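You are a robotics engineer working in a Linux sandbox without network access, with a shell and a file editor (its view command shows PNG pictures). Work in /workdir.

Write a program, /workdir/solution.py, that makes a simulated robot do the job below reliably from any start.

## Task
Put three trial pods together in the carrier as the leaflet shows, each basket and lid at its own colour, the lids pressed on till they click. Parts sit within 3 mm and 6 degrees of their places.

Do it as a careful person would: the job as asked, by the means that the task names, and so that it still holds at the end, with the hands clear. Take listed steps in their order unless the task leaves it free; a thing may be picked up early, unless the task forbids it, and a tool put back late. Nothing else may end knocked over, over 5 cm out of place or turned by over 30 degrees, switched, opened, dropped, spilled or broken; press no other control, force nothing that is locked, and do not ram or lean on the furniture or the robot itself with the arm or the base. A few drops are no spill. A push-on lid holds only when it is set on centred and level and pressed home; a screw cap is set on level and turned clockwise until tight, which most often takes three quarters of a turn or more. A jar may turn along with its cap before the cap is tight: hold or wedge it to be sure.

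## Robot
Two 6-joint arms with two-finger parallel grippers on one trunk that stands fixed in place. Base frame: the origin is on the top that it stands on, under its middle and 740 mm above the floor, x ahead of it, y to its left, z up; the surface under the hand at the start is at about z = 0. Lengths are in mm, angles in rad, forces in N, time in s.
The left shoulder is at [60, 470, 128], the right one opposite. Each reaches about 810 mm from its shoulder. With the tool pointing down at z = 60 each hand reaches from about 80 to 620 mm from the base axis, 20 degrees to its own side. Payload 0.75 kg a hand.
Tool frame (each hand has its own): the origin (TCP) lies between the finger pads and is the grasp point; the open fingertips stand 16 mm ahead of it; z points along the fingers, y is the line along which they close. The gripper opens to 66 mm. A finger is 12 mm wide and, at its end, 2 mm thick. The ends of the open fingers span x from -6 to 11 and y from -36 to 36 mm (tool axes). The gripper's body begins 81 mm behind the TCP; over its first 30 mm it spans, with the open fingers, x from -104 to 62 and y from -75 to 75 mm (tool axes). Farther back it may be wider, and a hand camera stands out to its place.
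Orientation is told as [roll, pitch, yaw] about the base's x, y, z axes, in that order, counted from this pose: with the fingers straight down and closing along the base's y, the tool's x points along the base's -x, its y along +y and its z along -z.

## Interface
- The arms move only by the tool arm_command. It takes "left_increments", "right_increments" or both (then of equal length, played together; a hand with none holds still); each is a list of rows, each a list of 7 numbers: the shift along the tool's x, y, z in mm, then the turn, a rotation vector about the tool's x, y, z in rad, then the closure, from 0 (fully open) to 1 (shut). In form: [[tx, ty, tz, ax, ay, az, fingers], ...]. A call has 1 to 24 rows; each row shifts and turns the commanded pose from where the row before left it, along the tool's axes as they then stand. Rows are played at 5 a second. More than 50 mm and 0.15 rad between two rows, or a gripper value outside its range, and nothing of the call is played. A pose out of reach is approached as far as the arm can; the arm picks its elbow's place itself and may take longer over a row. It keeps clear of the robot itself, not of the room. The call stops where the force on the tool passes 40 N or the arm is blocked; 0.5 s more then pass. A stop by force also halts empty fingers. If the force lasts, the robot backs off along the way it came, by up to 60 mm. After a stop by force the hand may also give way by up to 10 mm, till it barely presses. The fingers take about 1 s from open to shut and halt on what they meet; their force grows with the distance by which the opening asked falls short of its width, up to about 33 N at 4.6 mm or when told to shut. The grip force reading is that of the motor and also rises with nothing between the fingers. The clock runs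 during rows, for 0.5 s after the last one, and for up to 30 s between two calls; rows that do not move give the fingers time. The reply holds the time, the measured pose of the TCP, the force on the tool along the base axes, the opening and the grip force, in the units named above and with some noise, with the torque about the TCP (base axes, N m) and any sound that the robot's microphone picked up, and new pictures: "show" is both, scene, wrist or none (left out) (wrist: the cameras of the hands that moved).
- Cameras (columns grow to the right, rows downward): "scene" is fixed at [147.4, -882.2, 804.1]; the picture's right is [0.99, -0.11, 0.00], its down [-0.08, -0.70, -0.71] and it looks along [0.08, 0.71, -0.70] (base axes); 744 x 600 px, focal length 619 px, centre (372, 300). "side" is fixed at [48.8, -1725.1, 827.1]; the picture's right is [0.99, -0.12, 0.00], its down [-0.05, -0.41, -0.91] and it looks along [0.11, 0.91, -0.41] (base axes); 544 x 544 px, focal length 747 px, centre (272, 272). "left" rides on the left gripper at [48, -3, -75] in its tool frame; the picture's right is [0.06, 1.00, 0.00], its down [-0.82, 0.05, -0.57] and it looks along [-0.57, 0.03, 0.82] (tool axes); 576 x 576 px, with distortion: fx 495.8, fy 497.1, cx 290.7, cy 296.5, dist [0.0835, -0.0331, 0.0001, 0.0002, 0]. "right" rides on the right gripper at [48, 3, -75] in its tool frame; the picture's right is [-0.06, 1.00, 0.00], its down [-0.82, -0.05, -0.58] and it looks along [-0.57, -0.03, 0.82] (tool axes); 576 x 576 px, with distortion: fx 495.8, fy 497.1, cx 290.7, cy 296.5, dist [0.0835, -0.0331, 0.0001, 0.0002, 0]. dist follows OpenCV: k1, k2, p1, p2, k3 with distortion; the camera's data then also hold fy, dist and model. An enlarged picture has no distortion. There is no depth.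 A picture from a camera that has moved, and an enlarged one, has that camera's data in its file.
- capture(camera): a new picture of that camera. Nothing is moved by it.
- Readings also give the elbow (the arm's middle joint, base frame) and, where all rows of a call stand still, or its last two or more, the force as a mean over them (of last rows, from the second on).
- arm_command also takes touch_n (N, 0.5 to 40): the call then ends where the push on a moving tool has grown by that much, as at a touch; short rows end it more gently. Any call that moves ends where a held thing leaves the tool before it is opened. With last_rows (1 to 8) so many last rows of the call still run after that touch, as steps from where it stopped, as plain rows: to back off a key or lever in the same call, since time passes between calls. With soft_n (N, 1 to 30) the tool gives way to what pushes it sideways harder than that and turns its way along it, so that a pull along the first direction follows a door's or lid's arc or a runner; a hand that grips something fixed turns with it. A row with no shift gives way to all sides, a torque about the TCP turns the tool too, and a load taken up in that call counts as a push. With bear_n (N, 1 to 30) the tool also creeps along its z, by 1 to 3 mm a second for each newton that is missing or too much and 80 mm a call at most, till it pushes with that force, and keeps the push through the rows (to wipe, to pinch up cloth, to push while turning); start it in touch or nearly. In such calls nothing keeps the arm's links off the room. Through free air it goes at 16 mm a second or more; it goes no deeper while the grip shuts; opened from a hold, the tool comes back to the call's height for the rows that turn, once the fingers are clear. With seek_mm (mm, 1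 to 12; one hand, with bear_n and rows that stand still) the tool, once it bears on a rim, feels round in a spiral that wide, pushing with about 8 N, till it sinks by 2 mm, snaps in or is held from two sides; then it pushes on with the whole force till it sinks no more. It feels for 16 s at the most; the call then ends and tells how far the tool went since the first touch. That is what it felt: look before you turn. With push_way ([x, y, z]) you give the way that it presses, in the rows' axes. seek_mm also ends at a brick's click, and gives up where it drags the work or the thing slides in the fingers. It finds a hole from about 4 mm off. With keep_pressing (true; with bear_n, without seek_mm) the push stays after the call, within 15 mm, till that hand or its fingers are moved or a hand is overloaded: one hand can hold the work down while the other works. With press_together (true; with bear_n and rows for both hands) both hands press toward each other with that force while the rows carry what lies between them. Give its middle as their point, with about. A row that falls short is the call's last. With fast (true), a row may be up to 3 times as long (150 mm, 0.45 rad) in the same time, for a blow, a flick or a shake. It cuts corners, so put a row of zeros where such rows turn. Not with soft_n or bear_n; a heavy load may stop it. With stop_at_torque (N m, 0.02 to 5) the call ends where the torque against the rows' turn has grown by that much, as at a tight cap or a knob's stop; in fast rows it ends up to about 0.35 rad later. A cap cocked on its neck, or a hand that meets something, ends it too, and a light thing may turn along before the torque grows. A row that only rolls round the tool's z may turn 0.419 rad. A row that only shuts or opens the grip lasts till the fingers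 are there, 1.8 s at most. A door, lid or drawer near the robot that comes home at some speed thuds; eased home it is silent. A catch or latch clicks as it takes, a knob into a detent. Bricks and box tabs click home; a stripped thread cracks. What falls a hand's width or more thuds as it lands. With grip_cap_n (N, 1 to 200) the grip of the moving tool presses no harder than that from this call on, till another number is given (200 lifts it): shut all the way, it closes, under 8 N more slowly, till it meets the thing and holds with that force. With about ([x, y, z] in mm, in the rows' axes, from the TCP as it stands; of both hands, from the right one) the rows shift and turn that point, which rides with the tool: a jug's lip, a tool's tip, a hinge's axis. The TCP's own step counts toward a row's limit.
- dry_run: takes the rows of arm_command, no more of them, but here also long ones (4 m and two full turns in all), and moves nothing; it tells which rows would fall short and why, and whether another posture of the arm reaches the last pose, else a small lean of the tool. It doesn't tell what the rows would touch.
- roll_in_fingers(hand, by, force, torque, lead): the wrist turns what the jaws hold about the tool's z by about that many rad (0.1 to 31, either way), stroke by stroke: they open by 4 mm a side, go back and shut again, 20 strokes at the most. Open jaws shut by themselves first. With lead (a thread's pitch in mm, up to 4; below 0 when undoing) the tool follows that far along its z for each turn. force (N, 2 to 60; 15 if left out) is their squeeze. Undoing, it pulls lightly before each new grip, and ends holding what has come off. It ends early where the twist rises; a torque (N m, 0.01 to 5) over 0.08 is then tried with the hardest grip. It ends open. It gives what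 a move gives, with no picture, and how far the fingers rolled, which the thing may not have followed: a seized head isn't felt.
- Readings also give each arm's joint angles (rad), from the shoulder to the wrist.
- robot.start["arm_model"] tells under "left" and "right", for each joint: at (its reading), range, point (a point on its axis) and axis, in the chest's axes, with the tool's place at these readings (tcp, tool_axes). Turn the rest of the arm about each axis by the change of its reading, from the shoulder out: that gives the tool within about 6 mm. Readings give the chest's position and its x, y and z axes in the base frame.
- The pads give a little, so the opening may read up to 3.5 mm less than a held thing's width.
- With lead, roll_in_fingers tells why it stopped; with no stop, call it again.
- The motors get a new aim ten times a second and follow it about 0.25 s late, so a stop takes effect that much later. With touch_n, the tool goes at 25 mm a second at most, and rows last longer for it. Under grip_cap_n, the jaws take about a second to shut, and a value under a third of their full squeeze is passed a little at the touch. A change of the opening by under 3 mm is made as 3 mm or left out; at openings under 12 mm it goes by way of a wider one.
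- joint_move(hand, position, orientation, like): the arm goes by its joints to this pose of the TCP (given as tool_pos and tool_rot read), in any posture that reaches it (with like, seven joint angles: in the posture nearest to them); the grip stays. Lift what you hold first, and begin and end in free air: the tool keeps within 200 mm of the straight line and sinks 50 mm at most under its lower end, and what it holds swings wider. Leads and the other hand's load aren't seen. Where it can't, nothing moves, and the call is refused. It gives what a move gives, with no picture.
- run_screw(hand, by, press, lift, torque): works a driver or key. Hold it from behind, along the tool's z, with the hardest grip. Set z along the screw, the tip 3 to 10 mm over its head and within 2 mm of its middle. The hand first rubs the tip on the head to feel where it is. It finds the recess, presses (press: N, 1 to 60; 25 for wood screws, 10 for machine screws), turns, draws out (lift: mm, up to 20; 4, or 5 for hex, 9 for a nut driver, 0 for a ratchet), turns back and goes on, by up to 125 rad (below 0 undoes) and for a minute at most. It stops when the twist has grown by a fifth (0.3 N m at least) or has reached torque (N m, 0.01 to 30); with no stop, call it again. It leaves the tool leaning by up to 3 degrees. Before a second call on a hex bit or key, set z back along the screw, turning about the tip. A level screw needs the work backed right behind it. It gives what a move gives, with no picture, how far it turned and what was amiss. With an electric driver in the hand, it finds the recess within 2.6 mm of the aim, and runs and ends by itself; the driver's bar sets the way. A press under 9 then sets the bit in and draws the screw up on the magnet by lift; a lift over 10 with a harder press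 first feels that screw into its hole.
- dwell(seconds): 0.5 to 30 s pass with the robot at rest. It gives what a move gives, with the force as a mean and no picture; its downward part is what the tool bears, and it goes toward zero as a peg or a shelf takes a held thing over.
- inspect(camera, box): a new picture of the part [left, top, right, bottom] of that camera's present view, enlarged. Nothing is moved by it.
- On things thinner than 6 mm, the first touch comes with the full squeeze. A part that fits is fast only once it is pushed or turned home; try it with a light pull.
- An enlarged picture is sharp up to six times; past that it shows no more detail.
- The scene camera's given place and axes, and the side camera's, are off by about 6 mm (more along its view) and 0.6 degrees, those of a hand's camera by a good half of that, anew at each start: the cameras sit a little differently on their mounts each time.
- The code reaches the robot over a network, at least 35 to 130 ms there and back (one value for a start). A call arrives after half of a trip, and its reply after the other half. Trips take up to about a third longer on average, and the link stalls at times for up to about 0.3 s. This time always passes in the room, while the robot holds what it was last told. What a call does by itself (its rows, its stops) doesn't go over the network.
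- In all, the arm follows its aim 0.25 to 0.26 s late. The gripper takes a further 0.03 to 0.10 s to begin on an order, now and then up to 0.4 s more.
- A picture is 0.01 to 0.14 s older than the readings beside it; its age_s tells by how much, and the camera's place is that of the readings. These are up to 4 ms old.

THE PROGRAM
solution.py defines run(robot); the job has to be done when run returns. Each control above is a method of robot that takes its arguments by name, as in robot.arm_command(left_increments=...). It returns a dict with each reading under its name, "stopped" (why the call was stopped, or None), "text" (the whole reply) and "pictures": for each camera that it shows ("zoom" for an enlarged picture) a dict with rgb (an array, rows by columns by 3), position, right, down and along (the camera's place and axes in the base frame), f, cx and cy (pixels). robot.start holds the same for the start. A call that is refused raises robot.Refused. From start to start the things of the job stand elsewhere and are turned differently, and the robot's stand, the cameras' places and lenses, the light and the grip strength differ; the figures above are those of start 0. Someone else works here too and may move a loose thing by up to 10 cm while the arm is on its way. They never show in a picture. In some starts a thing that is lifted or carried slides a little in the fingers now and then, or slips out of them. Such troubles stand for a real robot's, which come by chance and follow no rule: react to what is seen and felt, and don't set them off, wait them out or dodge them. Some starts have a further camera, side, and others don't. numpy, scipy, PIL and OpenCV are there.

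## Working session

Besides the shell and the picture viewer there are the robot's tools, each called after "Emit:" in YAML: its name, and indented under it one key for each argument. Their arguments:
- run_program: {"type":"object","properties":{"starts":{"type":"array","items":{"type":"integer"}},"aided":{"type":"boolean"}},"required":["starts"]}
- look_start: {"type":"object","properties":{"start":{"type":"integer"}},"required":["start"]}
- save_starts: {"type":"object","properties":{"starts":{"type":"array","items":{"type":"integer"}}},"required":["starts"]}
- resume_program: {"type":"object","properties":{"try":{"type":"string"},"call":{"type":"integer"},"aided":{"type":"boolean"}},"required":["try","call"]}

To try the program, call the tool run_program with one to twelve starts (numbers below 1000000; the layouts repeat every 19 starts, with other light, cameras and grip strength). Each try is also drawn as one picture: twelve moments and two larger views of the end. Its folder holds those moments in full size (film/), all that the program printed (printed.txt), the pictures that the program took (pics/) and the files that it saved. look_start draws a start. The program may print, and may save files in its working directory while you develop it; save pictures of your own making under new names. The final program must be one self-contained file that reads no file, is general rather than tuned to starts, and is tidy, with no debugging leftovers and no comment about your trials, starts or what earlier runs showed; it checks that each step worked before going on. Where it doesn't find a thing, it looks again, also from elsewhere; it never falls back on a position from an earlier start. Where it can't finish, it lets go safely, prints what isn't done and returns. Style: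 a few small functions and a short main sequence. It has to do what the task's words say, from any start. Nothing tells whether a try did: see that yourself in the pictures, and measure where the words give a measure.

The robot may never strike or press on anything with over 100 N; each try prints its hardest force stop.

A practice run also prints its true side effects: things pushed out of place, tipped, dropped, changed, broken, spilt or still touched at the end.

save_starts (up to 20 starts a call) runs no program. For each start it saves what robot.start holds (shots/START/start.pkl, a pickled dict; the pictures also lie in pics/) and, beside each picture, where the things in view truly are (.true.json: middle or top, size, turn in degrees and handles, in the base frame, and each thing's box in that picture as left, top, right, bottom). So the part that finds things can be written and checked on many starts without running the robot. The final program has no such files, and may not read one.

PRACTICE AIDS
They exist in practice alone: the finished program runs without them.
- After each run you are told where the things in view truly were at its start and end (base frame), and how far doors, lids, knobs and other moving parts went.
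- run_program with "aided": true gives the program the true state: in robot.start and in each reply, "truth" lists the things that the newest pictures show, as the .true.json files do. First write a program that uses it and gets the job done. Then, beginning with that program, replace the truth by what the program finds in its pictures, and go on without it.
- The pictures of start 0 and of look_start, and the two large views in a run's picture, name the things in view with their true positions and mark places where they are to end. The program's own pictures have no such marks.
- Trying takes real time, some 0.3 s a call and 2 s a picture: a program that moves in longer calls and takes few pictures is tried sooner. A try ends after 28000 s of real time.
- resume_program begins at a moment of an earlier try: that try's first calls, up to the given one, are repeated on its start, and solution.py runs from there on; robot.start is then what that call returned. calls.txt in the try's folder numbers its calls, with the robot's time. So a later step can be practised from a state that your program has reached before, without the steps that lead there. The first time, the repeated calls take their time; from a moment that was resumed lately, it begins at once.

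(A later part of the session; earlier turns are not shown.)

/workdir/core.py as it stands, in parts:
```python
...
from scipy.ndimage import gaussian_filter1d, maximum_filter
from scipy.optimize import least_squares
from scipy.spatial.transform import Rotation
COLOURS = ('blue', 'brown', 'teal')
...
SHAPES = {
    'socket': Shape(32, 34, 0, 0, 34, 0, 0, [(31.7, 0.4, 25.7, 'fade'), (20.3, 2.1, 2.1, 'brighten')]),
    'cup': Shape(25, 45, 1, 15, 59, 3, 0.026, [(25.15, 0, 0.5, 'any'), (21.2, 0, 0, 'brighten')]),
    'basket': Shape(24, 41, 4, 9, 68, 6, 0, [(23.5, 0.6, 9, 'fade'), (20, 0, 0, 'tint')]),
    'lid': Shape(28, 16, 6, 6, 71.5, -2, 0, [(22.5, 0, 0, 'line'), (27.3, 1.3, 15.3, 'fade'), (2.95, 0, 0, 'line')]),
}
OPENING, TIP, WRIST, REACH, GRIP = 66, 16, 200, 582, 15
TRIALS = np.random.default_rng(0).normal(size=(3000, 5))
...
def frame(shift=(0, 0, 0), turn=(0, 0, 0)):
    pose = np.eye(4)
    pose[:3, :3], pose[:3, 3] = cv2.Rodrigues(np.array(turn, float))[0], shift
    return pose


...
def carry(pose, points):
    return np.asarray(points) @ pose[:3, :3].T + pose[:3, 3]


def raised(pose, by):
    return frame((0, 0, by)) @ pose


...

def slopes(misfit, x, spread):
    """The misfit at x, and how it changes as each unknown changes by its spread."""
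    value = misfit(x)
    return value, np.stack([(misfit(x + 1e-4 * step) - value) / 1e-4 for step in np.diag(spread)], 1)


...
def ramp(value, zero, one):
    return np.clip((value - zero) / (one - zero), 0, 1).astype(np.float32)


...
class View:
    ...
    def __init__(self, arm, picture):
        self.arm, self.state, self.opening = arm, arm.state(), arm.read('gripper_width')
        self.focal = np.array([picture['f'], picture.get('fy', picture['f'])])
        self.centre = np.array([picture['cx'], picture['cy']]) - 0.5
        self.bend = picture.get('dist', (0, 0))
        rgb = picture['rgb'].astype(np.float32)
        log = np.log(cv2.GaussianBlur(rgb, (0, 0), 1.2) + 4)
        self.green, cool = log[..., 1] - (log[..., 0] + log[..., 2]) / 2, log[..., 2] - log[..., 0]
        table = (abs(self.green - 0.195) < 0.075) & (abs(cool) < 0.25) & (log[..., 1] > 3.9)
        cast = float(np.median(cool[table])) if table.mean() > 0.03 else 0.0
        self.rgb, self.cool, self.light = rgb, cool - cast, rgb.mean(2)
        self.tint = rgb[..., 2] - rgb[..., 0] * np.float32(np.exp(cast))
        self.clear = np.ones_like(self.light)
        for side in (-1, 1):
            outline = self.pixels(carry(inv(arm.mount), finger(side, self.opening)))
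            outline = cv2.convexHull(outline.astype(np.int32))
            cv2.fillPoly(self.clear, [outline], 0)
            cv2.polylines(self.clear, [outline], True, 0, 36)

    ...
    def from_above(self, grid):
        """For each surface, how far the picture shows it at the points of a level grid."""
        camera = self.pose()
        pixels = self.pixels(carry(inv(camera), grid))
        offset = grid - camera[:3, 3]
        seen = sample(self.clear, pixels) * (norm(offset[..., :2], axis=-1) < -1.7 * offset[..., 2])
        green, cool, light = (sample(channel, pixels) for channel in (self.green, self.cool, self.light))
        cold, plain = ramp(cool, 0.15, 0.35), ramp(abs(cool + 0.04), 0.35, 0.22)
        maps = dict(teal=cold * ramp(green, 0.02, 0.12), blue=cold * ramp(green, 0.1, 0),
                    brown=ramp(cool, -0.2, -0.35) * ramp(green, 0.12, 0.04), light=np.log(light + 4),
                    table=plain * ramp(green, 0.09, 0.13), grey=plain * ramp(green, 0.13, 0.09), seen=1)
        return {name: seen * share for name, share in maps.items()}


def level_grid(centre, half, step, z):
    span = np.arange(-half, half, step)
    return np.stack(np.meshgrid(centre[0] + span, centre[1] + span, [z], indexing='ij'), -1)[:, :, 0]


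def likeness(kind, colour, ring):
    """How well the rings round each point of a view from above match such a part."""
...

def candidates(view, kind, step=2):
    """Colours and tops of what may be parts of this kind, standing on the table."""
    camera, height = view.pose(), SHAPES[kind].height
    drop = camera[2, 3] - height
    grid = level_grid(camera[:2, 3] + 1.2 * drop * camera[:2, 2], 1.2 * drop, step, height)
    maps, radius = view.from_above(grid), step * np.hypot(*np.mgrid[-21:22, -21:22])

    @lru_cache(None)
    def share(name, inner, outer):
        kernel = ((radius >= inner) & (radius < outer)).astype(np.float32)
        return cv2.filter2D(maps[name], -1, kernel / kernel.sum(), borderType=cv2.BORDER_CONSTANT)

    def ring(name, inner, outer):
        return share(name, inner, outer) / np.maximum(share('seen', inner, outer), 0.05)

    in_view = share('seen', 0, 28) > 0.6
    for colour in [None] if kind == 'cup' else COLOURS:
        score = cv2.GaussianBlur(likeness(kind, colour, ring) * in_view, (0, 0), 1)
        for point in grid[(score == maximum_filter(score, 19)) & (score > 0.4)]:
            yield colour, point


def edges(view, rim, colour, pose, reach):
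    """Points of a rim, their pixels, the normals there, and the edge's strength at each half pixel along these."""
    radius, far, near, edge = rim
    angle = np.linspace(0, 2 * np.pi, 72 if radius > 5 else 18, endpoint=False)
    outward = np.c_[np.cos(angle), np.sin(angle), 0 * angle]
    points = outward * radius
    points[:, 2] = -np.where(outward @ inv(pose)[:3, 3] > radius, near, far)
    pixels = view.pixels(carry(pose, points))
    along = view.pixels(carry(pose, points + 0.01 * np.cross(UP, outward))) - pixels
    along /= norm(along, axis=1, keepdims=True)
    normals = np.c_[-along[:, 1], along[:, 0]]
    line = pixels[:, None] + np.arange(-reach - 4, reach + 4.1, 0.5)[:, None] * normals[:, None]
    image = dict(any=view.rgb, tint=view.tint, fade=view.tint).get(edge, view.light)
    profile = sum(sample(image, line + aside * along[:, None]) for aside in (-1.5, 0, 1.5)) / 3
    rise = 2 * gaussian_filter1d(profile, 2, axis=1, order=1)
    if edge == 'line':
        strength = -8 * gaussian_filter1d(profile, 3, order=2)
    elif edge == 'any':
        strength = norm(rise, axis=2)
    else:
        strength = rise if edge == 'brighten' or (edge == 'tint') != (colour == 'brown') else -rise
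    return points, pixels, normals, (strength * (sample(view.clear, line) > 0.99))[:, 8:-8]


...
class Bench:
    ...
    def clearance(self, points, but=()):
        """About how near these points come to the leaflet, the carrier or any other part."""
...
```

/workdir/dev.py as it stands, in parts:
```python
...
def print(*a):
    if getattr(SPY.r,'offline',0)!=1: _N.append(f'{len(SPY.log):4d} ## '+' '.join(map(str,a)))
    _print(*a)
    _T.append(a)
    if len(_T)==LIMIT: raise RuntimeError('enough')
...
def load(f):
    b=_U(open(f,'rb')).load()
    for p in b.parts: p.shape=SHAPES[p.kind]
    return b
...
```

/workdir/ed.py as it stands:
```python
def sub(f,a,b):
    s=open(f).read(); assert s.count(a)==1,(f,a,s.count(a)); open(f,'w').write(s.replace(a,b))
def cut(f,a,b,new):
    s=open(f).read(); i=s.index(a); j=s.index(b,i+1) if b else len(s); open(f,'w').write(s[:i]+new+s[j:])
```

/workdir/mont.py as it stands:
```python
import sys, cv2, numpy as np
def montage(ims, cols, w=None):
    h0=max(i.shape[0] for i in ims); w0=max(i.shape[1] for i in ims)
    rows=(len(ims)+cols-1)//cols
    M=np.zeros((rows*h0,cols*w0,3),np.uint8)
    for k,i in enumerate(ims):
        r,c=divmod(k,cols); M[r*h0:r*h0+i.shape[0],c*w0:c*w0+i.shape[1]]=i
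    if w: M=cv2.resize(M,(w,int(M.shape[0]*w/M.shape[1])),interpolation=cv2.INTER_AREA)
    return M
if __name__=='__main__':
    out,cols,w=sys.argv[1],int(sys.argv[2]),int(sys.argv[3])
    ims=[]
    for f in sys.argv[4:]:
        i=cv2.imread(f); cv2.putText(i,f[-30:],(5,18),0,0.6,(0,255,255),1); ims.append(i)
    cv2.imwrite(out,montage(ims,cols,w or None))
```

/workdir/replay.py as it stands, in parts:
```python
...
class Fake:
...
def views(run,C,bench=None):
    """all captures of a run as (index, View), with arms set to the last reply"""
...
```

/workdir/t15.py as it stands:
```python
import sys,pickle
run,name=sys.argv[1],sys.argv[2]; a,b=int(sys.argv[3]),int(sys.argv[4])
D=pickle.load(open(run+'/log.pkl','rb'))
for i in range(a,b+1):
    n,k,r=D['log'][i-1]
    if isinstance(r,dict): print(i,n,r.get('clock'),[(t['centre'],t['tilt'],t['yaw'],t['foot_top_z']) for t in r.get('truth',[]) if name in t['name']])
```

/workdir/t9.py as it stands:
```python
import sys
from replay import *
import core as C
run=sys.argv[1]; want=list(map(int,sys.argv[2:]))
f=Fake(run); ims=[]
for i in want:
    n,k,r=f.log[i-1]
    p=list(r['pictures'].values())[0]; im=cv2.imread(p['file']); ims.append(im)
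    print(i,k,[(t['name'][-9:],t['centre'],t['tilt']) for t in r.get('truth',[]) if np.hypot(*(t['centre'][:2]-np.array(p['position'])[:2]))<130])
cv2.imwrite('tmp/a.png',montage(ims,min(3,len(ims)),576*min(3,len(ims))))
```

```bash
cd /workdir && python t15.py runs/024_start305 'cup' 186 202 | cut -c1-200 | sed -n '1p;8,17p'; python - <<'E'
import pickle
L=pickle.load(open('runs/024_start305/log.pkl','rb'))['log']
for i in (191,194,199): r=L[i-1][2]; print(r['left_tool_rot'],r['left_joint angles'],r['left_torque'],[t for t in r['truth'] if 'leaf' in t['name']])
E
python t9.py runs/024_start305 190 192 >/dev/null
```

```text
186 dry_run None [([309.0, 83.0, 21.0], 81, 41.0, [-13.0, 55.0]), ([376.0, 228.0, 22.0], 0, 161.0, [0.0, 45.0]), ([343.0, 187.0, 21.0], 81, -102.0, [-13.0, 55.0])]
193 arm_command 281.5 [([309.0, 83.0, 21.0], 81, 41.0, [-13.0, 55.0]), ([376.0, 228.0, 22.0], 0, 161.0, [0.0, 45.0]), ([341.0, 187.0, 21.0], 81, -101.0, [-13.0, 55.0])]
194 arm_command 283.1 [([309.0, 83.0, 21.0], 81, 41.0, [-13.0, 55.0]), ([376.0, 228.0, 22.0], 0, 161.0, [0.0, 45.0]), ([339.0, 190.0, 21.0], 80, -101.0, [-11.0, 53.0])]
195 arm_command 284.6 [([309.0, 83.0, 21.0], 81, 41.0, [-13.0, 55.0]), ([377.0, 229.0, 22.0], 0, 161.0, [0.0, 45.0]), ([329.0, 181.0, 24.0], 85, -100.0, [-7.0, 56.0])]
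196 arm_command 286.0 [([309.0, 83.0, 21.0], 81, 41.0, [-13.0, 55.0]), ([377.0, 229.0, 22.0], 0, 161.0, [0.0, 45.0]), ([328.0, 181.0, 23.0], 86, -98.0, [-9.0, 55.0])]
197 arm_command 287.4 [([309.0, 83.0, 21.0], 81, 41.0, [-13.0, 55.0]), ([377.0, 229.0, 22.0], 0, 161.0, [0.0, 45.0]), ([329.0, 181.0, 23.0], 87, -98.0, [-9.0, 55.0])]
198 arm_command 288.9 [([309.0, 83.0, 21.0], 81, 41.0, [-13.0, 55.0]), ([377.0, 229.0, 22.0], 0, 161.0, [0.0, 45.0]), ([330.0, 183.0, 23.0], 87, -99.0, [-8.0, 55.0])]
199 arm_command 290.3 [([309.0, 83.0, 21.0], 81, 41.0, [-13.0, 55.0]), ([377.0, 229.0, 22.0], 0, 161.0, [0.0, 45.0]), ([331.0, 184.0, 24.0], 89, -100.0, [-7.0, 56.0])]
200 arm_command 291.6 [([309.0, 83.0, 21.0], 81, 41.0, [-13.0, 55.0]), ([377.0, 229.0, 22.0], 0, 161.0, [0.0, 45.0]), ([331.0, 184.0, 24.0], 89, -100.0, [-7.0, 56.0])]
201 arm_command 293.4 [([309.0, 83.0, 21.0], 81, 41.0, [-13.0, 55.0]), ([377.0, 229.0, 22.0], 0, 161.0, [0.0, 45.0]), ([332.0, 185.0, 79.0], 85, -99.0, [47.0, 111.0])]
202 arm_command 294.9 [([309.0, 83.0, 21.0], 81, 41.0, [-13.0, 55.0]), ([377.0, 229.0, 22.0], 0, 161.0, [0.0, 45.0]), ([333.0, 184.0, 97.0], 83, -100.0, [64.0, 131.0])]
[0.054, 0.515, -0.579] [0.661, 0.661, 0.0, 1.227, -0.014, 1.772, 0.068] [0.06, 0.13, -0.02] [{'name': 'pod leaflet', 'centre': [568.0, -55.0, 133.0], 'size': [420.0, 193.0, 265.0], 'yaw': -89.0, 'tilt': 0, 'foot_top_z': [0.0, 265.0]}]
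[0.051, 0.487, -0.576] [0.653, 0.614, 0.0, 1.307, -0.014, 1.712, 0.066] [-0.07, 0.11, 0.06] [{'name': 'pod leaflet', 'centre': [568.0, -55.0, 133.0], 'size': [420.0, 193.0, 265.0], 'yaw': -89.0, 'tilt': 0, 'foot_top_z': [0.0, 265.0]}]
[0.047, 0.502, -0.587] [0.656, 0.625, 0.0, 1.323, -0.014, 1.7, 0.058] [-0.14, 0.28, 0.0] [{'name': 'pod leaflet', 'centre': [568.0, -55.0, 133.0], 'size': [420.0, 193.0, 265.0], 'yaw': -89.0, 'tilt': 0, 'foot_top_z': [0.0, 265.0]}]
```

View /workdir/tmp/a.png

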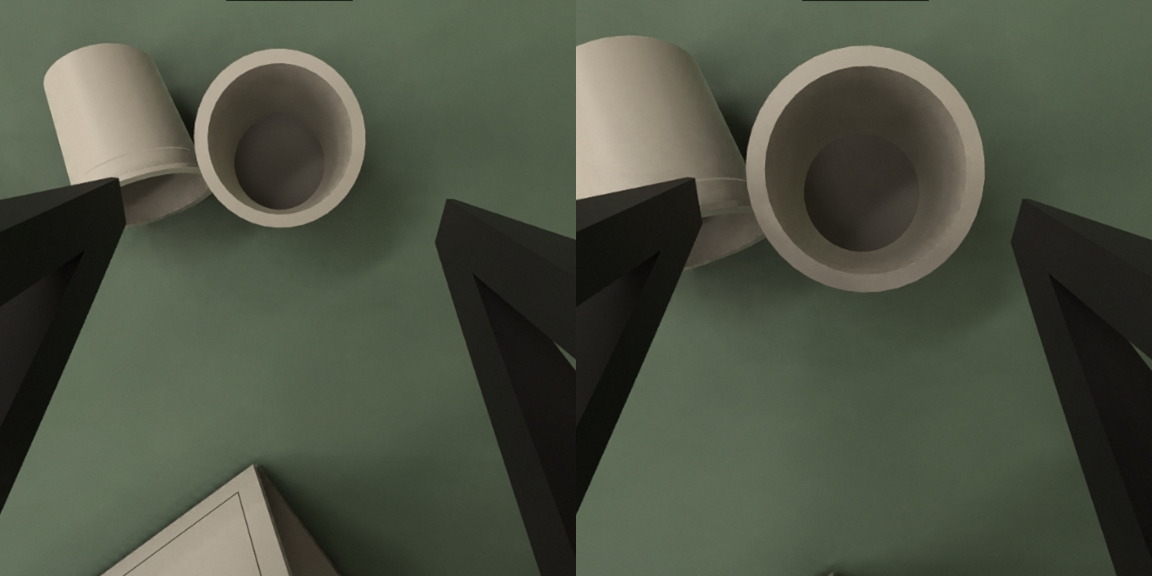

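```bash
cd /workdir && python - <<'E'
from replay import *
ims=[]
for run,idx in (('runs/024_start301',(2,6,11,15)),('runs/024_start303',(1,2,7,15))):
    f=Fake(run); caps=[r for n,k,r in f.log if n=='capture'][-18:]
    ims+=[cv2.imread(list(caps[i]['pictures'].values())[0]['file']) for i in idx]
cv2.imwrite('tmp/a.png',montage(ims,4,1800))
E
```

```text
(no output)
```

View /workdir/tmp/a.png

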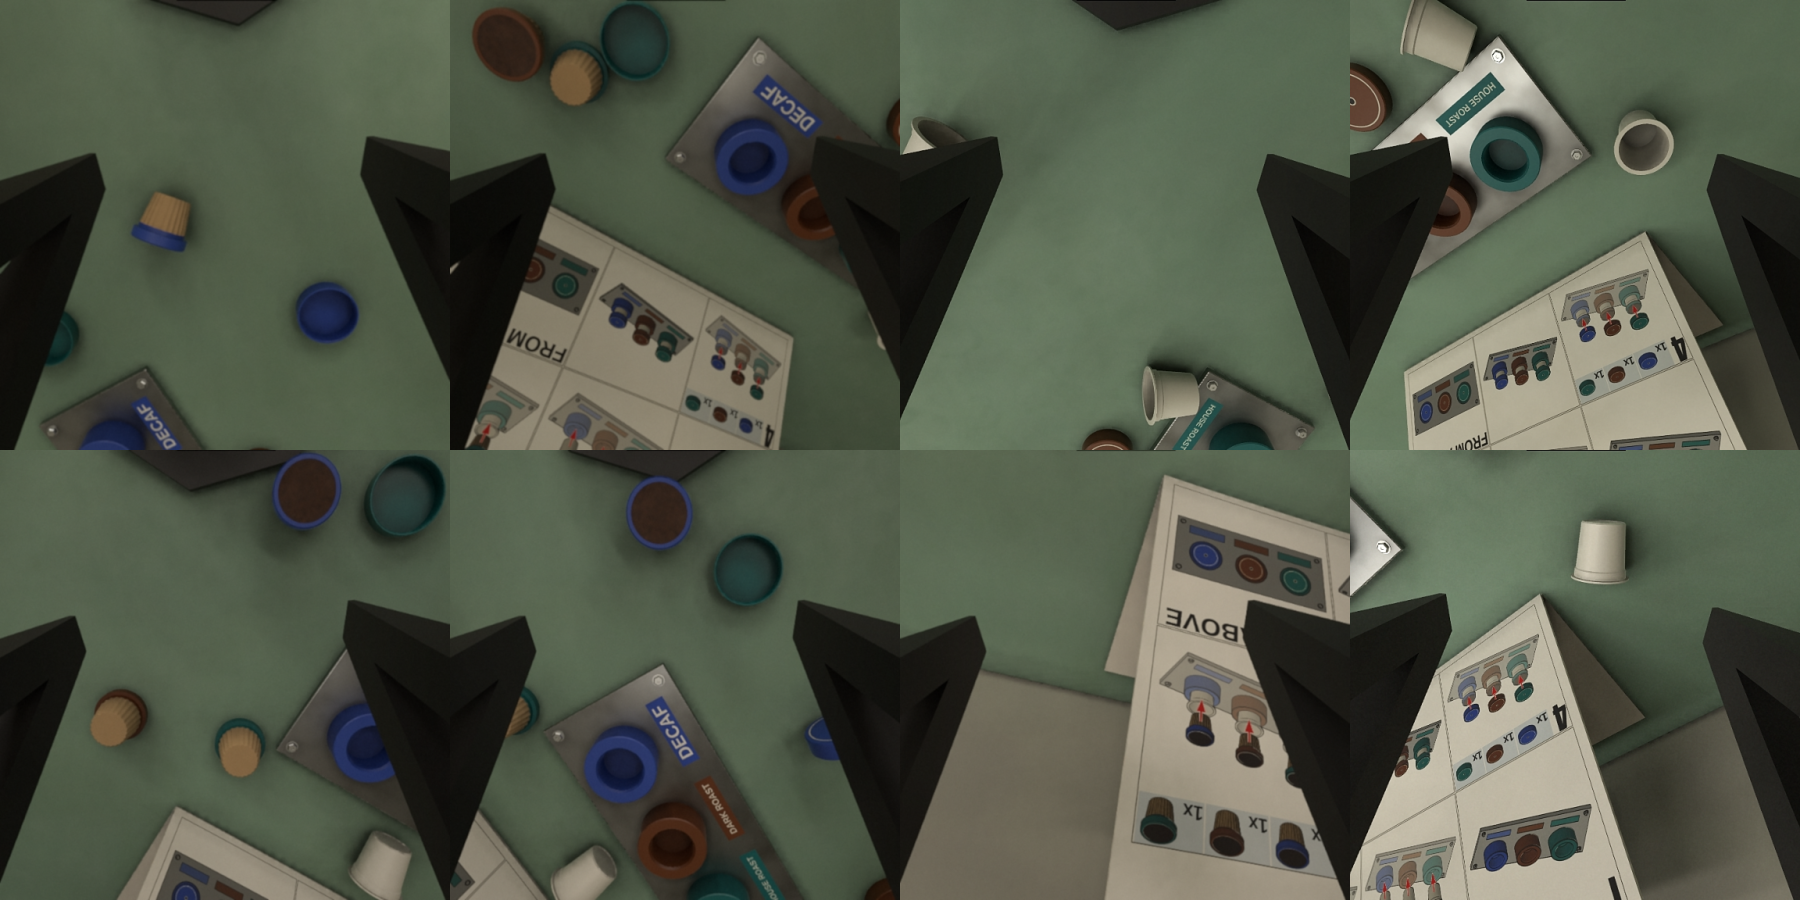

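```bash
cd /workdir && python - <<'E'
from ed import *
A,B,Cc,D,T='src/a_geo.py','src/b_vis.py','src/c_arm.py','src/d_world.py','src/e_task.py'
sub(A,"from scipy.optimize import least_squares","from scipy.optimize import minimize")
sub(A,"OPENING, TIP, WRIST","""# (radius, depth) of the circles that bound a part.
PROFILES = {'cup': [(25, 1), (18, 45)], 'basket': [(24, 0), (24, 9), (16, 41)], 'lid': [(28, 0), (28, 16)]}
OPENING, TIP, WRIST""")
sub(A,"def slopes(",'''@lru_cache(None)
def body(kind):
    """Points on the outline of a part, in its own frame."""
    return np.array([(r * np.cos(a), r * np.sin(a), -depth) for r, depth in PROFILES[kind] for a in np.arange(0, 6.2, 0.3)])


def resting(kind, tilt, x, y, heading):
    """The pose of a part that rests on the table with its middle over x, y, tilted toward the heading."""
    pose = frame((x, y, 0), (0, 0, heading)) @ frame(turn=(0, tilt, 0)) @ frame((0, 0, SHAPES[kind].height / 2))
    return raised(pose, -carry(pose, body(kind))[:, 2].min())


def slopes(''')
sub(B,"""        cast = float(np.median(cool[table])) if table.mean() > 0.03 else 0.0
        self.rgb, self.cool, self.light = rgb, cool - cast, rgb.mean(2)
""","""        cast = float(np.median(cool[table])) if table.mean() > 0.03 else 0.0
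        self.rgb, self.cool, self.light = rgb, cool - cast, rgb.mean(2)
        self.table_light = np.median(self.light[table]) if table.any() else 100
""")
sub(B,"""        cold, plain = ramp(cool, 0.15, 0.35), ramp(abs(cool + 0.04), 0.35, 0.22)
        maps = dict(teal=cold * ramp(green, 0.02, 0.12), blue=cold * ramp(green, 0.1, 0),
                    brown=ramp(cool, -0.2, -0.35) * ramp(green, 0.12, 0.04), light=np.log(light + 4),
                    table=plain * ramp(green, 0.09, 0.13), grey=plain * ramp(green, 0.13, 0.09), seen=1)
""","""        cold, warm, plain = ramp(cool, 0.15, 0.35), ramp(cool, -0.2, -0.35), ramp(abs(cool + 0.04), 0.35, 0.22)
        grey = plain * ramp(green, 0.13, 0.09)
        maps = dict(teal=cold * ramp(green, 0.02, 0.12), blue=cold * ramp(green, 0.1, 0), table=plain - grey,
                    brown=warm * ramp(green, 0.12, 0.04), warm=ramp(cool, -0.3, -0.45), light=np.log(light + 4),
                    grey=grey, pale=grey * ramp(light / self.table_light, 0.4, 1.1), seen=1)
""")
cut(B,"def candidates(","def edges(",'''def rings(view, level, step=2):
    """A level grid over what the view shows, and a function for a surface's share in a ring round each point."""
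    camera = view.pose()
    drop = camera[2, 3] - level
    grid = level_grid(camera[:2, 3] + 1.2 * drop * camera[:2, 2], 1.2 * drop, step, level)
    maps, radius = view.from_above(grid), step * np.hypot(*np.mgrid[-21:22, -21:22])

    @lru_cache(None)
    def ring(name, inner, outer):
        kernel = ((radius >= inner) & (radius < outer)).astype(np.float32)
        share = cv2.filter2D(maps[name], -1, kernel / kernel.sum(), borderType=cv2.BORDER_CONSTANT)
        return share if name == 'seen' else share / np.maximum(ring('seen', inner, outer), 0.05)

    return grid, ring


def summits(score, ring):
    """Where a score for the points of such a grid has a clear peak."""
    score = cv2.GaussianBlur(score * (ring('seen', 0, 28) > 0.6), (0, 0), 1)
    return (score == maximum_filter(score, 19)) & (score > 0.4)


def candidates(view, kind):
    """Colours and tops of what may be parts of this kind, standing on the table."""
    grid, ring = rings(view, SHAPES[kind].height)
    return [(colour, top) for colour in ([None] if kind == 'cup' else COLOURS)
            for top in grid[summits(likeness(kind, colour, ring), ring)]]


def skins(kind, colour):
    return {'cup': ['pale'], 'basket': ['warm', colour], 'lid': [colour]}[kind]


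def strays(view, kind, colour):
    """Points where the view shows a patch of such a part's surface, with some table round it."""
    grid, ring = rings(view, 20)
    skin = skins(kind, colour)[0]
    return grid[summits(np.minimum(ring(skin, 0, 20) - ring(skin, 32, 42), ring('table', 32, 42) + 0.2), ring)]


def silhouette(view, kind, colour, near):
    """How well a part that rests near this point can match the view, and its tilt, x, y and heading when it does."""
    eye = view.pose()[:3, 3]

    def shadow(points):
        return eye + (points - eye) * eye[2] / (eye[2] - points[..., 2:])

    grid = level_grid(shadow(near), 80, 1, 0)
    maps = view.from_above(grid)
    skin = np.max([maps[name] for name in skins(kind, colour)], 0)
    sign = 1.3 * skin - 0.7 * maps['table'] - 0.3 * maps['seen']

    def cover(place, tilt):
        outline = 16 * (shadow(carry(resting(kind, tilt, *place), body(kind))) - grid[0, 0])[:, 1::-1]
        return cv2.fillConvexPoly(np.zeros_like(sign), cv2.convexHull(outline.astype(np.int32)), 1, shift=4)

    (wide, high), (narrow, low) = PROFILES[kind][-2:]
    side, found = np.arctan2(low - high, wide - narrow), []
    for tilt, heading in [(np.pi, 0)] + [(side, heading) for heading in np.arange(0, 6.2, 0.79)]:
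        simplex = (*near[:2], heading) + np.eye(4, 3) * (8, 8, 0.4)
        best = minimize(lambda place: -np.vdot(cover(place, tilt), sign), simplex[3], method='Nelder-Mead',
                        options=dict(initial_simplex=simplex, xatol=0.2, fatol=5))
        found.append((best.fun, tilt, best.x))
    _, tilt, place = min(found, key=lambda f: f[0])
    return np.average(sign, weights=cover(place, tilt) + 1e-9), (tilt, *place)


''')
E
cat > t20.py <<'E'
"""offline: fallen-part detection on the last 18 captures of scatter runs"""
import sys,time,pickle,glob
from replay import *
import core as C
class U(pickle.Unpickler):
    def persistent_load(s,n): return None if n in('START','SPY') else getattr(C,n)
for run in sys.argv[1:]:
    f=Fake(run); b=U(open(sorted(glob.glob(run+'/ck_*.pkl'))[-1],'rb')).load()
    for a in b.arms: a.reply=f.start
    V=list(views(run,C,b))[-18:]; T=[t for t in f.log[-1][2]['truth'] if 'leaf' not in t['name']]
    # offset between truth and the bench's frame is a few mm
    res={i:[] for i in range(len(T))}; false=[]; tiles=[]; t0=time.time()
    for vi,v in enumerate(V):
        for kind,colour in [('cup',None)]+list(C.product(('basket','lid'),C.COLOURS)):
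            for p in C.strays(v,kind,colour):
                if b.clearance(p[None])<5: continue
                q,(tilt,x,y,h)=C.silhouette(v,kind,colour,p)
                if q<0.5 or b.clearance(np.array([[x,y,20]]))<10: continue
                d=[np.hypot(t['centre'][0]-x,t['centre'][1]-y) for t in T]; i=int(np.argmin(d)); t=T[i]
                if kind in t['name'] and (colour or '') in t['name'] and d[i]<25:
                    res[i].append(f"v{vi} q{q:.2f} t{np.degrees(tilt):.0f}"+(f" h{np.degrees(h)%360:.0f}" if tilt<3 else '')+f" d({x-t['centre'][0]:.0f},{y-t['centre'][1]:.0f})")
                else: false.append(f"v{vi} {colour} {kind} q{q:.2f} ~{t['name'][:9]}..{t['name'][-3:]} {d[i]:.0f}")
    print(run,round(time.time()-t0))
    for i,t in enumerate(T): print('  ',t['name'],t['centre'][:2],'tilt',t['tilt'],'|',' | '.join(res[i]))
    print('   FALSE',false)
E
./build.sh && python t20.py runs/024_start30*
```

```text
runs/024_start301 16
   empty pod cup [26.0, 208.0] tilt 81 | v4 q0.65 t81 h84 d(0,2) | v12 q0.65 t180 d(3,-5)
   teal filter basket [443.0, -251.0] tilt 180 | v1 q0.72 t76 h354 d(-5,-5) | v6 q0.70 t180 d(3,2)
   empty pod cup [469.0, 198.0] tilt 0 | v5 q0.72 t81 h55 d(3,4) | v5 q0.72 t81 h57 d(4,4)
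   brown filter basket [448.0, -300.0] tilt 0 | 
   empty pod cup [307.0, 117.0] tilt 81 | v5 q0.81 t81 h206 d(2,-0) | v11 q0.64 t81 h10 d(6,-9) | v14 q0.82 t81 h0 d(13,-1) | v15 q0.70 t81 h13 d(16,0)
   blue filter basket [232.0, -268.0] tilt 76 | v1 q0.77 t76 h40 d(3,1) | v2 q0.76 t76 h41 d(4,2) | v13 q0.61 t76 h27 d(4,1)
   teal pod lid [395.0, -227.0] tilt 180 | v1 q0.88 t180 d(4,0) | v6 q0.71 t180 d(4,1) | v7 q0.56 t180 d(2,1) | v14 q0.84 t180 d(4,0)
   brown pod lid [296.0, 14.0] tilt 0 | v5 q0.75 t180 d(3,-0) | v14 q0.63 t180 d(3,1)
   blue pod lid [152.0, -117.0] tilt 180 | v2 q0.92 t180 d(4,0) | v3 q0.92 t180 d(4,1) | v13 q0.87 t180 d(4,-1)
   FALSE ['v1 blue basket q0.57 ~teal filt..ket 13', 'v1 brown basket q0.58 ~teal filt..ket 12', 'v1 blue lid q0.62 ~teal pod ..lid 108', 'v2 blue lid q0.74 ~teal pod ..lid 115', 'v3 None cup q0.77 ~blue pod ..lid 308', 'v5 None cup q0.70 ~teal pod ..lid 105', 'v5 None cup q0.55 ~teal pod ..lid 101', 'v5 blue basket q0.83 ~brown pod..lid 3', 'v5 brown basket q0.86 ~brown pod..lid 6', 'v5 teal basket q0.83 ~brown pod..lid 3', 'v6 None cup q0.74 ~teal pod ..lid 102', 'v6 None cup q0.73 ~empty pod..cup 193', 'v12 None cup q0.77 ~empty pod..cup 218', 'v14 None cup q0.60 ~brown pod..lid 75', 'v14 None cup q0.60 ~brown pod..lid 77', 'v14 None cup q0.63 ~brown pod..lid 122', 'v14 None cup q0.57 ~brown pod..lid 83', 'v14 None cup q0.58 ~brown pod..lid 85', 'v14 blue basket q0.56 ~brown pod..lid 3', 'v14 brown basket q0.85 ~brown pod..lid 3', 'v14 teal basket q0.56 ~brown pod..lid 3', 'v15 None cup q0.70 ~empty pod..cup 55', 'v15 None cup q0.68 ~empty pod..cup 77']
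runs/024_start302 19
   empty pod cup [316.0, 124.0] tilt 81 | v5 q0.76 t81 h354 d(-1,1) | v11 q0.83 t81 h108 d(11,-21) | v15 q0.97 t81 h270 d(-4,-11) | v15 q0.97 t81 h269 d(-4,-11) | v15 q0.97 t81 h265 d(-5,-10)
   teal filter basket [387.0, -368.0] tilt 180 | v0 q0.67 t180 d(1,2) | v1 q0.66 t180 d(1,2)
   empty pod cup [172.0, 340.0] tilt 81 | v4 q0.53 t81 h247 d(-3,-0) | v4 q0.53 t81 h247 d(-3,-0) | v9 q0.63 t81 h342 d(-9,-2) | v10 q0.74 t81 h244 d(-2,0) | v11 q0.76 t81 h244 d(-3,0) | v12 q0.70 t81 h244 d(-2,0)
   brown filter basket [240.0, -417.0] tilt 0 | v0 q1.00 t180 d(1,4) | v1 q1.00 t180 d(5,-4) | v2 q0.86 t180 d(10,-7)
   empty pod cup [372.0, 147.0] tilt 0 | 
   blue filter basket [409.0, -294.0] tilt 0 | v1 q0.64 t76 h22 d(5,3) | v6 q0.53 t180 d(9,-0) | v7 q0.58 t180 d(5,9) | v14 q0.56 t76 h292 d(1,-0)
   teal pod lid [97.0, -238.0] tilt 180 | v1 q0.55 t180 d(0,2) | v2 q0.73 t180 d(-1,2) | v13 q0.76 t180 d(0,-1)
   brown pod lid [171.0, -23.0] tilt 90 | v2 q0.63 t180 d(2,21) | v3 q0.70 t180 d(6,18) | v4 q0.52 t90 h81 d(-1,2) | v5 q0.58 t90 h250 d(0,1) | v13 q0.73 t90 h250 d(-1,1) | v14 q0.61 t90 h69 d(1,-1)
   blue pod lid [205.0, -135.0] tilt 0 | 
   FALSE ['v0 blue basket q0.97 ~brown fil..ket 4', 'v0 teal basket q0.97 ~brown fil..ket 4', 'v0 brown lid q0.65 ~brown fil..ket 3', 'v1 blue basket q0.96 ~brown fil..ket 6', 'v1 teal basket q0.96 ~brown fil..ket 6', 'v1 brown lid q0.60 ~brown fil..ket 6', 'v2 None cup q0.54 ~blue pod ..lid 71', 'v2 blue basket q0.80 ~brown pod..lid 11', 'v2 blue basket q0.83 ~brown fil..ket 13', 'v2 brown basket q0.84 ~brown pod..lid 10', 'v2 teal basket q0.80 ~brown pod..lid 11', 'v2 teal basket q0.83 ~brown fil..ket 13', 'v2 brown lid q0.57 ~brown fil..ket 20', 'v3 blue basket q0.79 ~brown pod..lid 10', 'v3 brown basket q0.84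 ~brown pod..lid 10', 'v3 teal basket q0.79 ~brown pod..lid 10', 'v4 None cup q0.74 ~blue pod ..lid 70', 'v5 None cup q0.76 ~blue pod ..lid 131', 'v5 None cup q0.87 ~empty pod..cup 210', 'v5 None cup q0.90 ~empty pod..cup 220', 'v6 None cup q0.64 ~blue pod ..lid 140', 'v11 None cup q0.50 ~empty pod..cup 81', 'v13 None cup q0.63 ~blue pod ..lid 66', 'v13 None cup q0.51 ~brown pod..lid 84', 'v13 None cup q0.53 ~empty pod..cup 73', 'v13 None cup q0.61 ~blue pod ..lid 47', 'v13 blue basket q0.50 ~brown pod..lid 1', 'v13 brown basket q0.54 ~brown pod..lid 1', 'v13 teal basket q0.50 ~brown pod..lid 1', 'v14 None cup q0.72 ~empty pod..cup 72', 'v14 None cup q0.72 ~brown pod..lid 86', 'v14 None cup q0.91 ~empty pod..cup 28', 'v14 None cup q0.91 ~empty pod..cup 30', 'v14 blue basket q0.72 ~brown pod..lid 7', 'v14 brown basket q0.74 ~brown pod..lid 7', 'v14 teal basket q0.72 ~brown pod..lid 7']
runs/024_start303 13
   empty pod cup [352.0, -106.0] tilt 81 | v1 q0.71 t81 h11 d(10,1) | v2 q0.70 t81 h13 d(11,0) | v5 q0.89 t81 h10 d(11,-1) | v6 q0.89 t81 h12 d(10,-1) | v14 q0.63 t81 h12 d(10,-2)
   teal filter basket [326.0, -281.0] tilt 180 | v1 q0.69 t180 d(8,-2) | v13 q0.62 t180 d(8,-1) | v14 q0.61 t180 d(9,-1)
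   empty pod cup [413.0, 193.0] tilt 81 | v5 q0.84 t81 h321 d(10,-1) | v10 q0.58 t81 h322 d(20,-11) | v15 q0.83 t81 h322 d(9,-3) | v16 q0.71 t81 h322 d(10,-3)
   brown filter basket [359.0, -390.0] tilt 180 | v0 q0.84 t180 d(9,-2) | v1 q0.82 t180 d(8,-1)
   empty pod cup [277.0, 175.0] tilt 81 | v4 q0.86 t81 h331 d(10,-2) | v5 q0.58 t81 h336 d(9,-1) | v10 q0.51 t81 h330 d(7,-7) | v11 q0.67 t81 h339 d(9,-2)
   blue filter basket [124.0, -350.0] tilt 0 | v1 q0.74 t76 h279 d(3,-1) | v2 q0.75 t76 h176 d(10,-6) | v3 q0.84 t180 d(15,-6) | v13 q0.66 t76 h269 d(9,-3) | v13 q0.60 t76 h270 d(9,-2)
   teal pod lid [84.0, -282.0] tilt 180 | v1 q0.57 t180 d(8,-1) | v2 q0.86 t180 d(9,-2) | v3 q0.65 t180 d(8,-1) | v13 q0.75 t180 d(8,0)
   brown pod lid [107.0, 76.0] tilt 180 | v4 q0.82 t180 d(9,1) | v12 q0.64 t90 h98 d(4,11) | v13 q0.70 t180 d(8,-1)
   blue pod lid [80.0, -126.0] tilt 90 | v3 q0.89 t90 h85 d(9,-1) | v13 q0.84 t90 h267 d(9,-0)
   FALSE ['v0 blue basket q0.83 ~brown fil..ket 9', 'v0 teal basket q0.83 ~brown fil..ket 9', 'v1 blue basket q0.81 ~brown fil..ket 8', 'v1 brown basket q0.59 ~blue filt..ket 3', 'v1 teal basket q0.56 ~blue filt..ket 5', 'v1 teal basket q0.81 ~brown fil..ket 8', 'v1 brown lid q0.58 ~blue filt..ket 8', 'v2 None cup q0.71 ~teal filt..ket 119', 'v2 brown basket q0.63 ~blue filt..ket 11', 'v2 teal basket q0.58 ~blue filt..ket 10', 'v3 brown basket q0.54 ~blue filt..ket 16', 'v3 brown basket q0.51 ~empty pod..cup 133', 'v3 brown lid q0.53 ~blue filt..ket 13', 'v3 brown lid q0.52 ~blue pod ..lid 136', 'v4 None cup q0.57 ~empty pod..cup 138', 'v4 blue basket q0.89 ~brown pod..lid 12', 'v4 brown basket q0.89 ~brown pod..lid 12', 'v4 teal basket q0.89 ~brown pod..lid 12', 'v5 None cup q0.69 ~empty pod..cup 66', 'v5 None cup q0.92 ~empty pod..cup 110', 'v5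 None cup q0.94 ~empty pod..cup 129', 'v9 None cup q0.60 ~empty pod..cup 415', 'v11 None cup q0.51 ~brown pod..lid 118', 'v11 brown basket q0.54 ~brown pod..lid 6', 'v12 brown basket q0.71 ~brown pod..lid 11', 'v13 None cup q0.59 ~blue pod ..lid 133', 'v13 None cup q0.66 ~empty pod..cup 148', 'v13 None cup q0.63 ~brown pod..lid 120', 'v13 None cup q0.59 ~blue pod ..lid 145', 'v13 blue basket q0.57 ~brown pod..lid 8', 'v13 brown basket q0.75 ~brown pod..lid 8', 'v13 teal basket q0.57 ~brown pod..lid 8', 'v13 teal basket q0.85 ~teal pod ..lid 19', 'v14 None cup q0.70 ~brown pod..lid 123', 'v14 None cup q0.64 ~empty pod..cup 139', 'v15 None cup q0.53 ~empty pod..cup 136']
runs/024_start305 13
   empty pod cup [309.0, 83.0] tilt 81 | v5 q0.78 t81 h280 d(1,-2) | v11 q0.64 t81 h277 d(3,-15) | v15 q0.95 t81 h279 d(2,-13)
   teal filter basket [350.0, -347.0] tilt 180 | v14 q0.76 t76 h30 d(-13,3)
   empty pod cup [377.0, 229.0] tilt 0 | 
   brown filter basket [304.0, -319.0] tilt 0 | 
   empty pod cup [75.0, 118.0] tilt 81 | v4 q0.62 t81 h315 d(0,-2) | v12 q0.76 t81 h316 d(1,-2)
   blue filter basket [157.0, -335.0] tilt 180 | v0 q0.59 t180 d(-4,-1) | v1 q0.81 t180 d(-2,-2) | v2 q0.81 t180 d(-2,-2) | v3 q0.80 t180 d(-2,-1) | v13 q0.73 t180 d(-2,-3)
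   teal pod lid [176.0, -109.0] tilt 180 | v2 q0.87 t180 d(-0,-1) | v3 q0.87 t180 d(-1,-2) | v13 q0.58 t180 d(-1,-1)
   brown pod lid [124.0, 147.0] tilt 180 | v4 q0.74 t180 d(-0,-3) | v11 q0.81 t180 d(-1,-3)
   blue pod lid [108.0, -118.0] tilt 180 | v3 q0.93 t180 d(-1,-2) | v13 q0.91 t180 d(-1,-2)
   FALSE ['v1 brown basket q0.53 ~blue filt..ket 3', 'v1 teal basket q0.50 ~blue filt..ket 3', 'v2 None cup q0.58 ~brown fil..ket 98', 'v3 brown basket q0.54 ~blue filt..ket 3', 'v3 teal basket q0.52 ~blue filt..ket 3', 'v4 blue basket q0.79 ~brown pod..lid 8', 'v4 brown basket q0.80 ~brown pod..lid 7', 'v4 teal basket q0.79 ~brown pod..lid 8', 'v5 None cup q0.80 ~teal pod ..lid 157', 'v5 None cup q0.92 ~empty pod..cup 196', 'v5 None cup q0.94 ~empty pod..cup 203', 'v6 None cup q0.57 ~teal pod ..lid 169', 'v6 None cup q0.64 ~teal pod ..lid 167', 'v11 blue basket q0.65 ~brown pod..lid 4', 'v11 brown basket q0.90 ~brown pod..lid 4', 'v11 teal basket q0.65 ~brown pod..lid 4', 'v13 None cup q0.53 ~empty pod..cup 84', 'v13 brown basket q0.54 ~blue filt..ket 6', 'v14 None cup q0.69 ~empty pod..cup 81', 'v14 None cup q0.88 ~empty pod..cup 36', 'v14 None cup q0.87 ~empty pod..cup 37', 'v14 blue basket q0.59 ~teal filt..ket 14', 'v14 brown basket q0.61 ~teal filt..ket 14', 'v14 brown lid q0.61 ~brown fil..ket 40']
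```

```bash
cd /workdir && ls && cat build.sh && wc -l src/*.py && cat src/a_geo.py
```

```text
__pycache__
ba.py
ba2.py
base.py
build.sh
core.py
dev.py
ed.py
kin.py
lay.py
mont.py
old
pics
pv.py
replay.py
runs
scan.py
shots
slides.py
solution.py
src
start0
t1.py
t10.py
t11.py
t12.py
t13.py
t14.py
t15.py
t2.py
t20.py
t3.py
t4.py
t5.py
t6.py
t7.py
t8.py
t9.py
tmp
vis0.py
x1.py
x2.py
x_drop.py
#!/bin/bash
# build.sh [extra.py] : dev build ; build.sh final : clean build (note lines dropped)
cd /workdir
cat src/*.py | grep -v '^ *note(' > core.py
if [ "$1" = final ]; then cp core.py solution.py; else cat src/*.py $1 dev.py > solution.py; fi
python -m py_compile solution.py core.py
  114 src/a_geo.py
  225 src/b_vis.py
  138 src/c_arm.py
  166 src/d_world.py
  274 src/e_task.py
  917 total
"""Puts three pods together in the carrier: cups, then baskets, then lids pressed till they click.

Lengths are in mm and angles in rad; a pose is a 4 x 4 matrix in the base frame.
"""
from collections import namedtuple
from contextlib import suppress
from functools import lru_cache
from itertools import product

import cv2
import numpy as np
from numpy.linalg import inv, norm
from scipy.ndimage import gaussian_filter1d, maximum_filter
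from scipy.optimize import minimize
from scipy.spatial.transform import Rotation

COLOURS = ('blue', 'brown', 'teal')

# A part's own frame lies in the middle of its top. grip: how far below the top it is taken; bite: how far the
# fingertips reach past that; seat: the height of its top in the finished pod; release: how far above that it is let
# go; squeeze: how oval the grip makes it; rims: (radius, depth of the far outline, of the near outline, kind of edge).
Shape = namedtuple('Shape', 'radius height grip bite seat release squeeze rims')
SHAPES = {
    'socket': Shape(32, 34, 0, 0, 34, 0, 0, [(31.7, 0.4, 25.7, 'fade'), (20.3, 2.1, 2.1, 'brighten')]),
    'cup': Shape(25, 45, 1, 15, 59, 3, 0.026, [(25.15, 0, 0.5, 'any'), (21.2, 0, 0, 'brighten')]),
    'basket': Shape(24, 41, 4, 9, 68, 6, 0, [(23.5, 0.6, 9, 'fade'), (20, 0, 0, 'tint')]),
    'lid': Shape(28, 16, 6, 6, 71.5, -2, 0, [(22.5, 0, 0, 'line'), (27.3, 1.3, 15.3, 'fade'), (2.95, 0, 0, 'line')]),
}
# (radius, depth) of the circles that bound a part.
PROFILES = {'cup': [(25, 1), (18, 45)], 'basket': [(24, 0), (24, 9), (16, 41)], 'lid': [(28, 0), (28, 16)]}
OPENING, TIP, WRIST, REACH, GRIP = 66, 16, 200, 582, 15
TRIALS = np.random.default_rng(0).normal(size=(3000, 5))
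UP, DOWN = np.array([0, 0, 1.0]), np.diag([-1.0, 1, -1, 1])


class Trouble(Exception):
    """A step that did not work and is worth another try."""


class Lost(Exception):
    """A pod that cannot be finished."""


# ---------------------------------------------------------------- geometry

def frame(shift=(0, 0, 0), turn=(0, 0, 0)):
    pose = np.eye(4)
    pose[:3, :3], pose[:3, 3] = cv2.Rodrigues(np.array(turn, float))[0], shift
    return pose


def split(pose):
    return pose[:3, 3].copy(), Rotation.from_matrix(pose[:3, :3]).as_rotvec()


def carry(pose, points):
    return np.asarray(points) @ pose[:3, :3].T + pose[:3, 3]


def raised(pose, by):
    return frame((0, 0, by)) @ pose


def pointing(point, yaw, lean):
    """The tool at the point, facing along yaw, its fingers leaning that way from straight down."""
    return frame(point, (0, 0, yaw)) @ frame(turn=(0, -lean, 0)) @ DOWN


def between(start, goal, stride=30, swing=0.12):
    """Evenly spaced poses on the straight way to the goal."""
    shift, turn = split(inv(start) @ goal)
    steps = int(max(norm(shift) / stride, norm(turn) / swing)) + 1
    return [start @ frame(shift * k / steps, turn * k / steps) for k in range(1, steps + 1)]


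def finger(side, opening, length=60):
    """Points on the outline of one finger, in the tool frame."""
    return np.array([(x * (6 + 0.25 * d), side * (opening / 2 + y * (2 + 0.4 * d)), TIP - d)
                     for d in range(0, length + 1, 10) for x in (-1, 0, 1) for y in (0, 1)])


HULL = np.vstack([finger(-1, OPENING), finger(1, OPENING),
                  list(product(np.linspace(-104, 62, 6), np.linspace(-75, 75, 5), [-81]))])


@lru_cache(None)
def body(kind):
    """Points on the outline of a part, in its own frame."""
    return np.array([(r * np.cos(a), r * np.sin(a), -depth) for r, depth in PROFILES[kind] for a in np.arange(0, 6.2, 0.3)])


def resting(kind, tilt, x, y, heading):
    """The pose of a part that rests on the table with its middle over x, y, tilted toward the heading."""
    pose = frame((x, y, 0), (0, 0, heading)) @ frame(turn=(0, tilt, 0)) @ frame((0, 0, SHAPES[kind].height / 2))
    return raised(pose, -carry(pose, body(kind))[:, 2].min())


def slopes(misfit, x, spread):
    """The misfit at x, and how it changes as each unknown changes by its spread."""
    value = misfit(x)
    return value, np.stack([(misfit(x + 1e-4 * step) - value) / 1e-4 for step in np.diag(spread)], 1)


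def fit(misfit, spread, scale, start=None, rounds=4):
    """Robust least squares for unknowns that lie within about their spread of zero."""
    spread = np.asarray(spread, float)
    x = np.zeros(len(spread)) if start is None else start.copy()
    for _ in range(rounds):
        value, slope = slopes(misfit, x, spread)
        weighted = slope.T / (1 + (value / scale) ** 2)
        x -= spread * np.linalg.solve(weighted @ slope + np.eye(len(x)), weighted @ value + x / spread)
    return x
```

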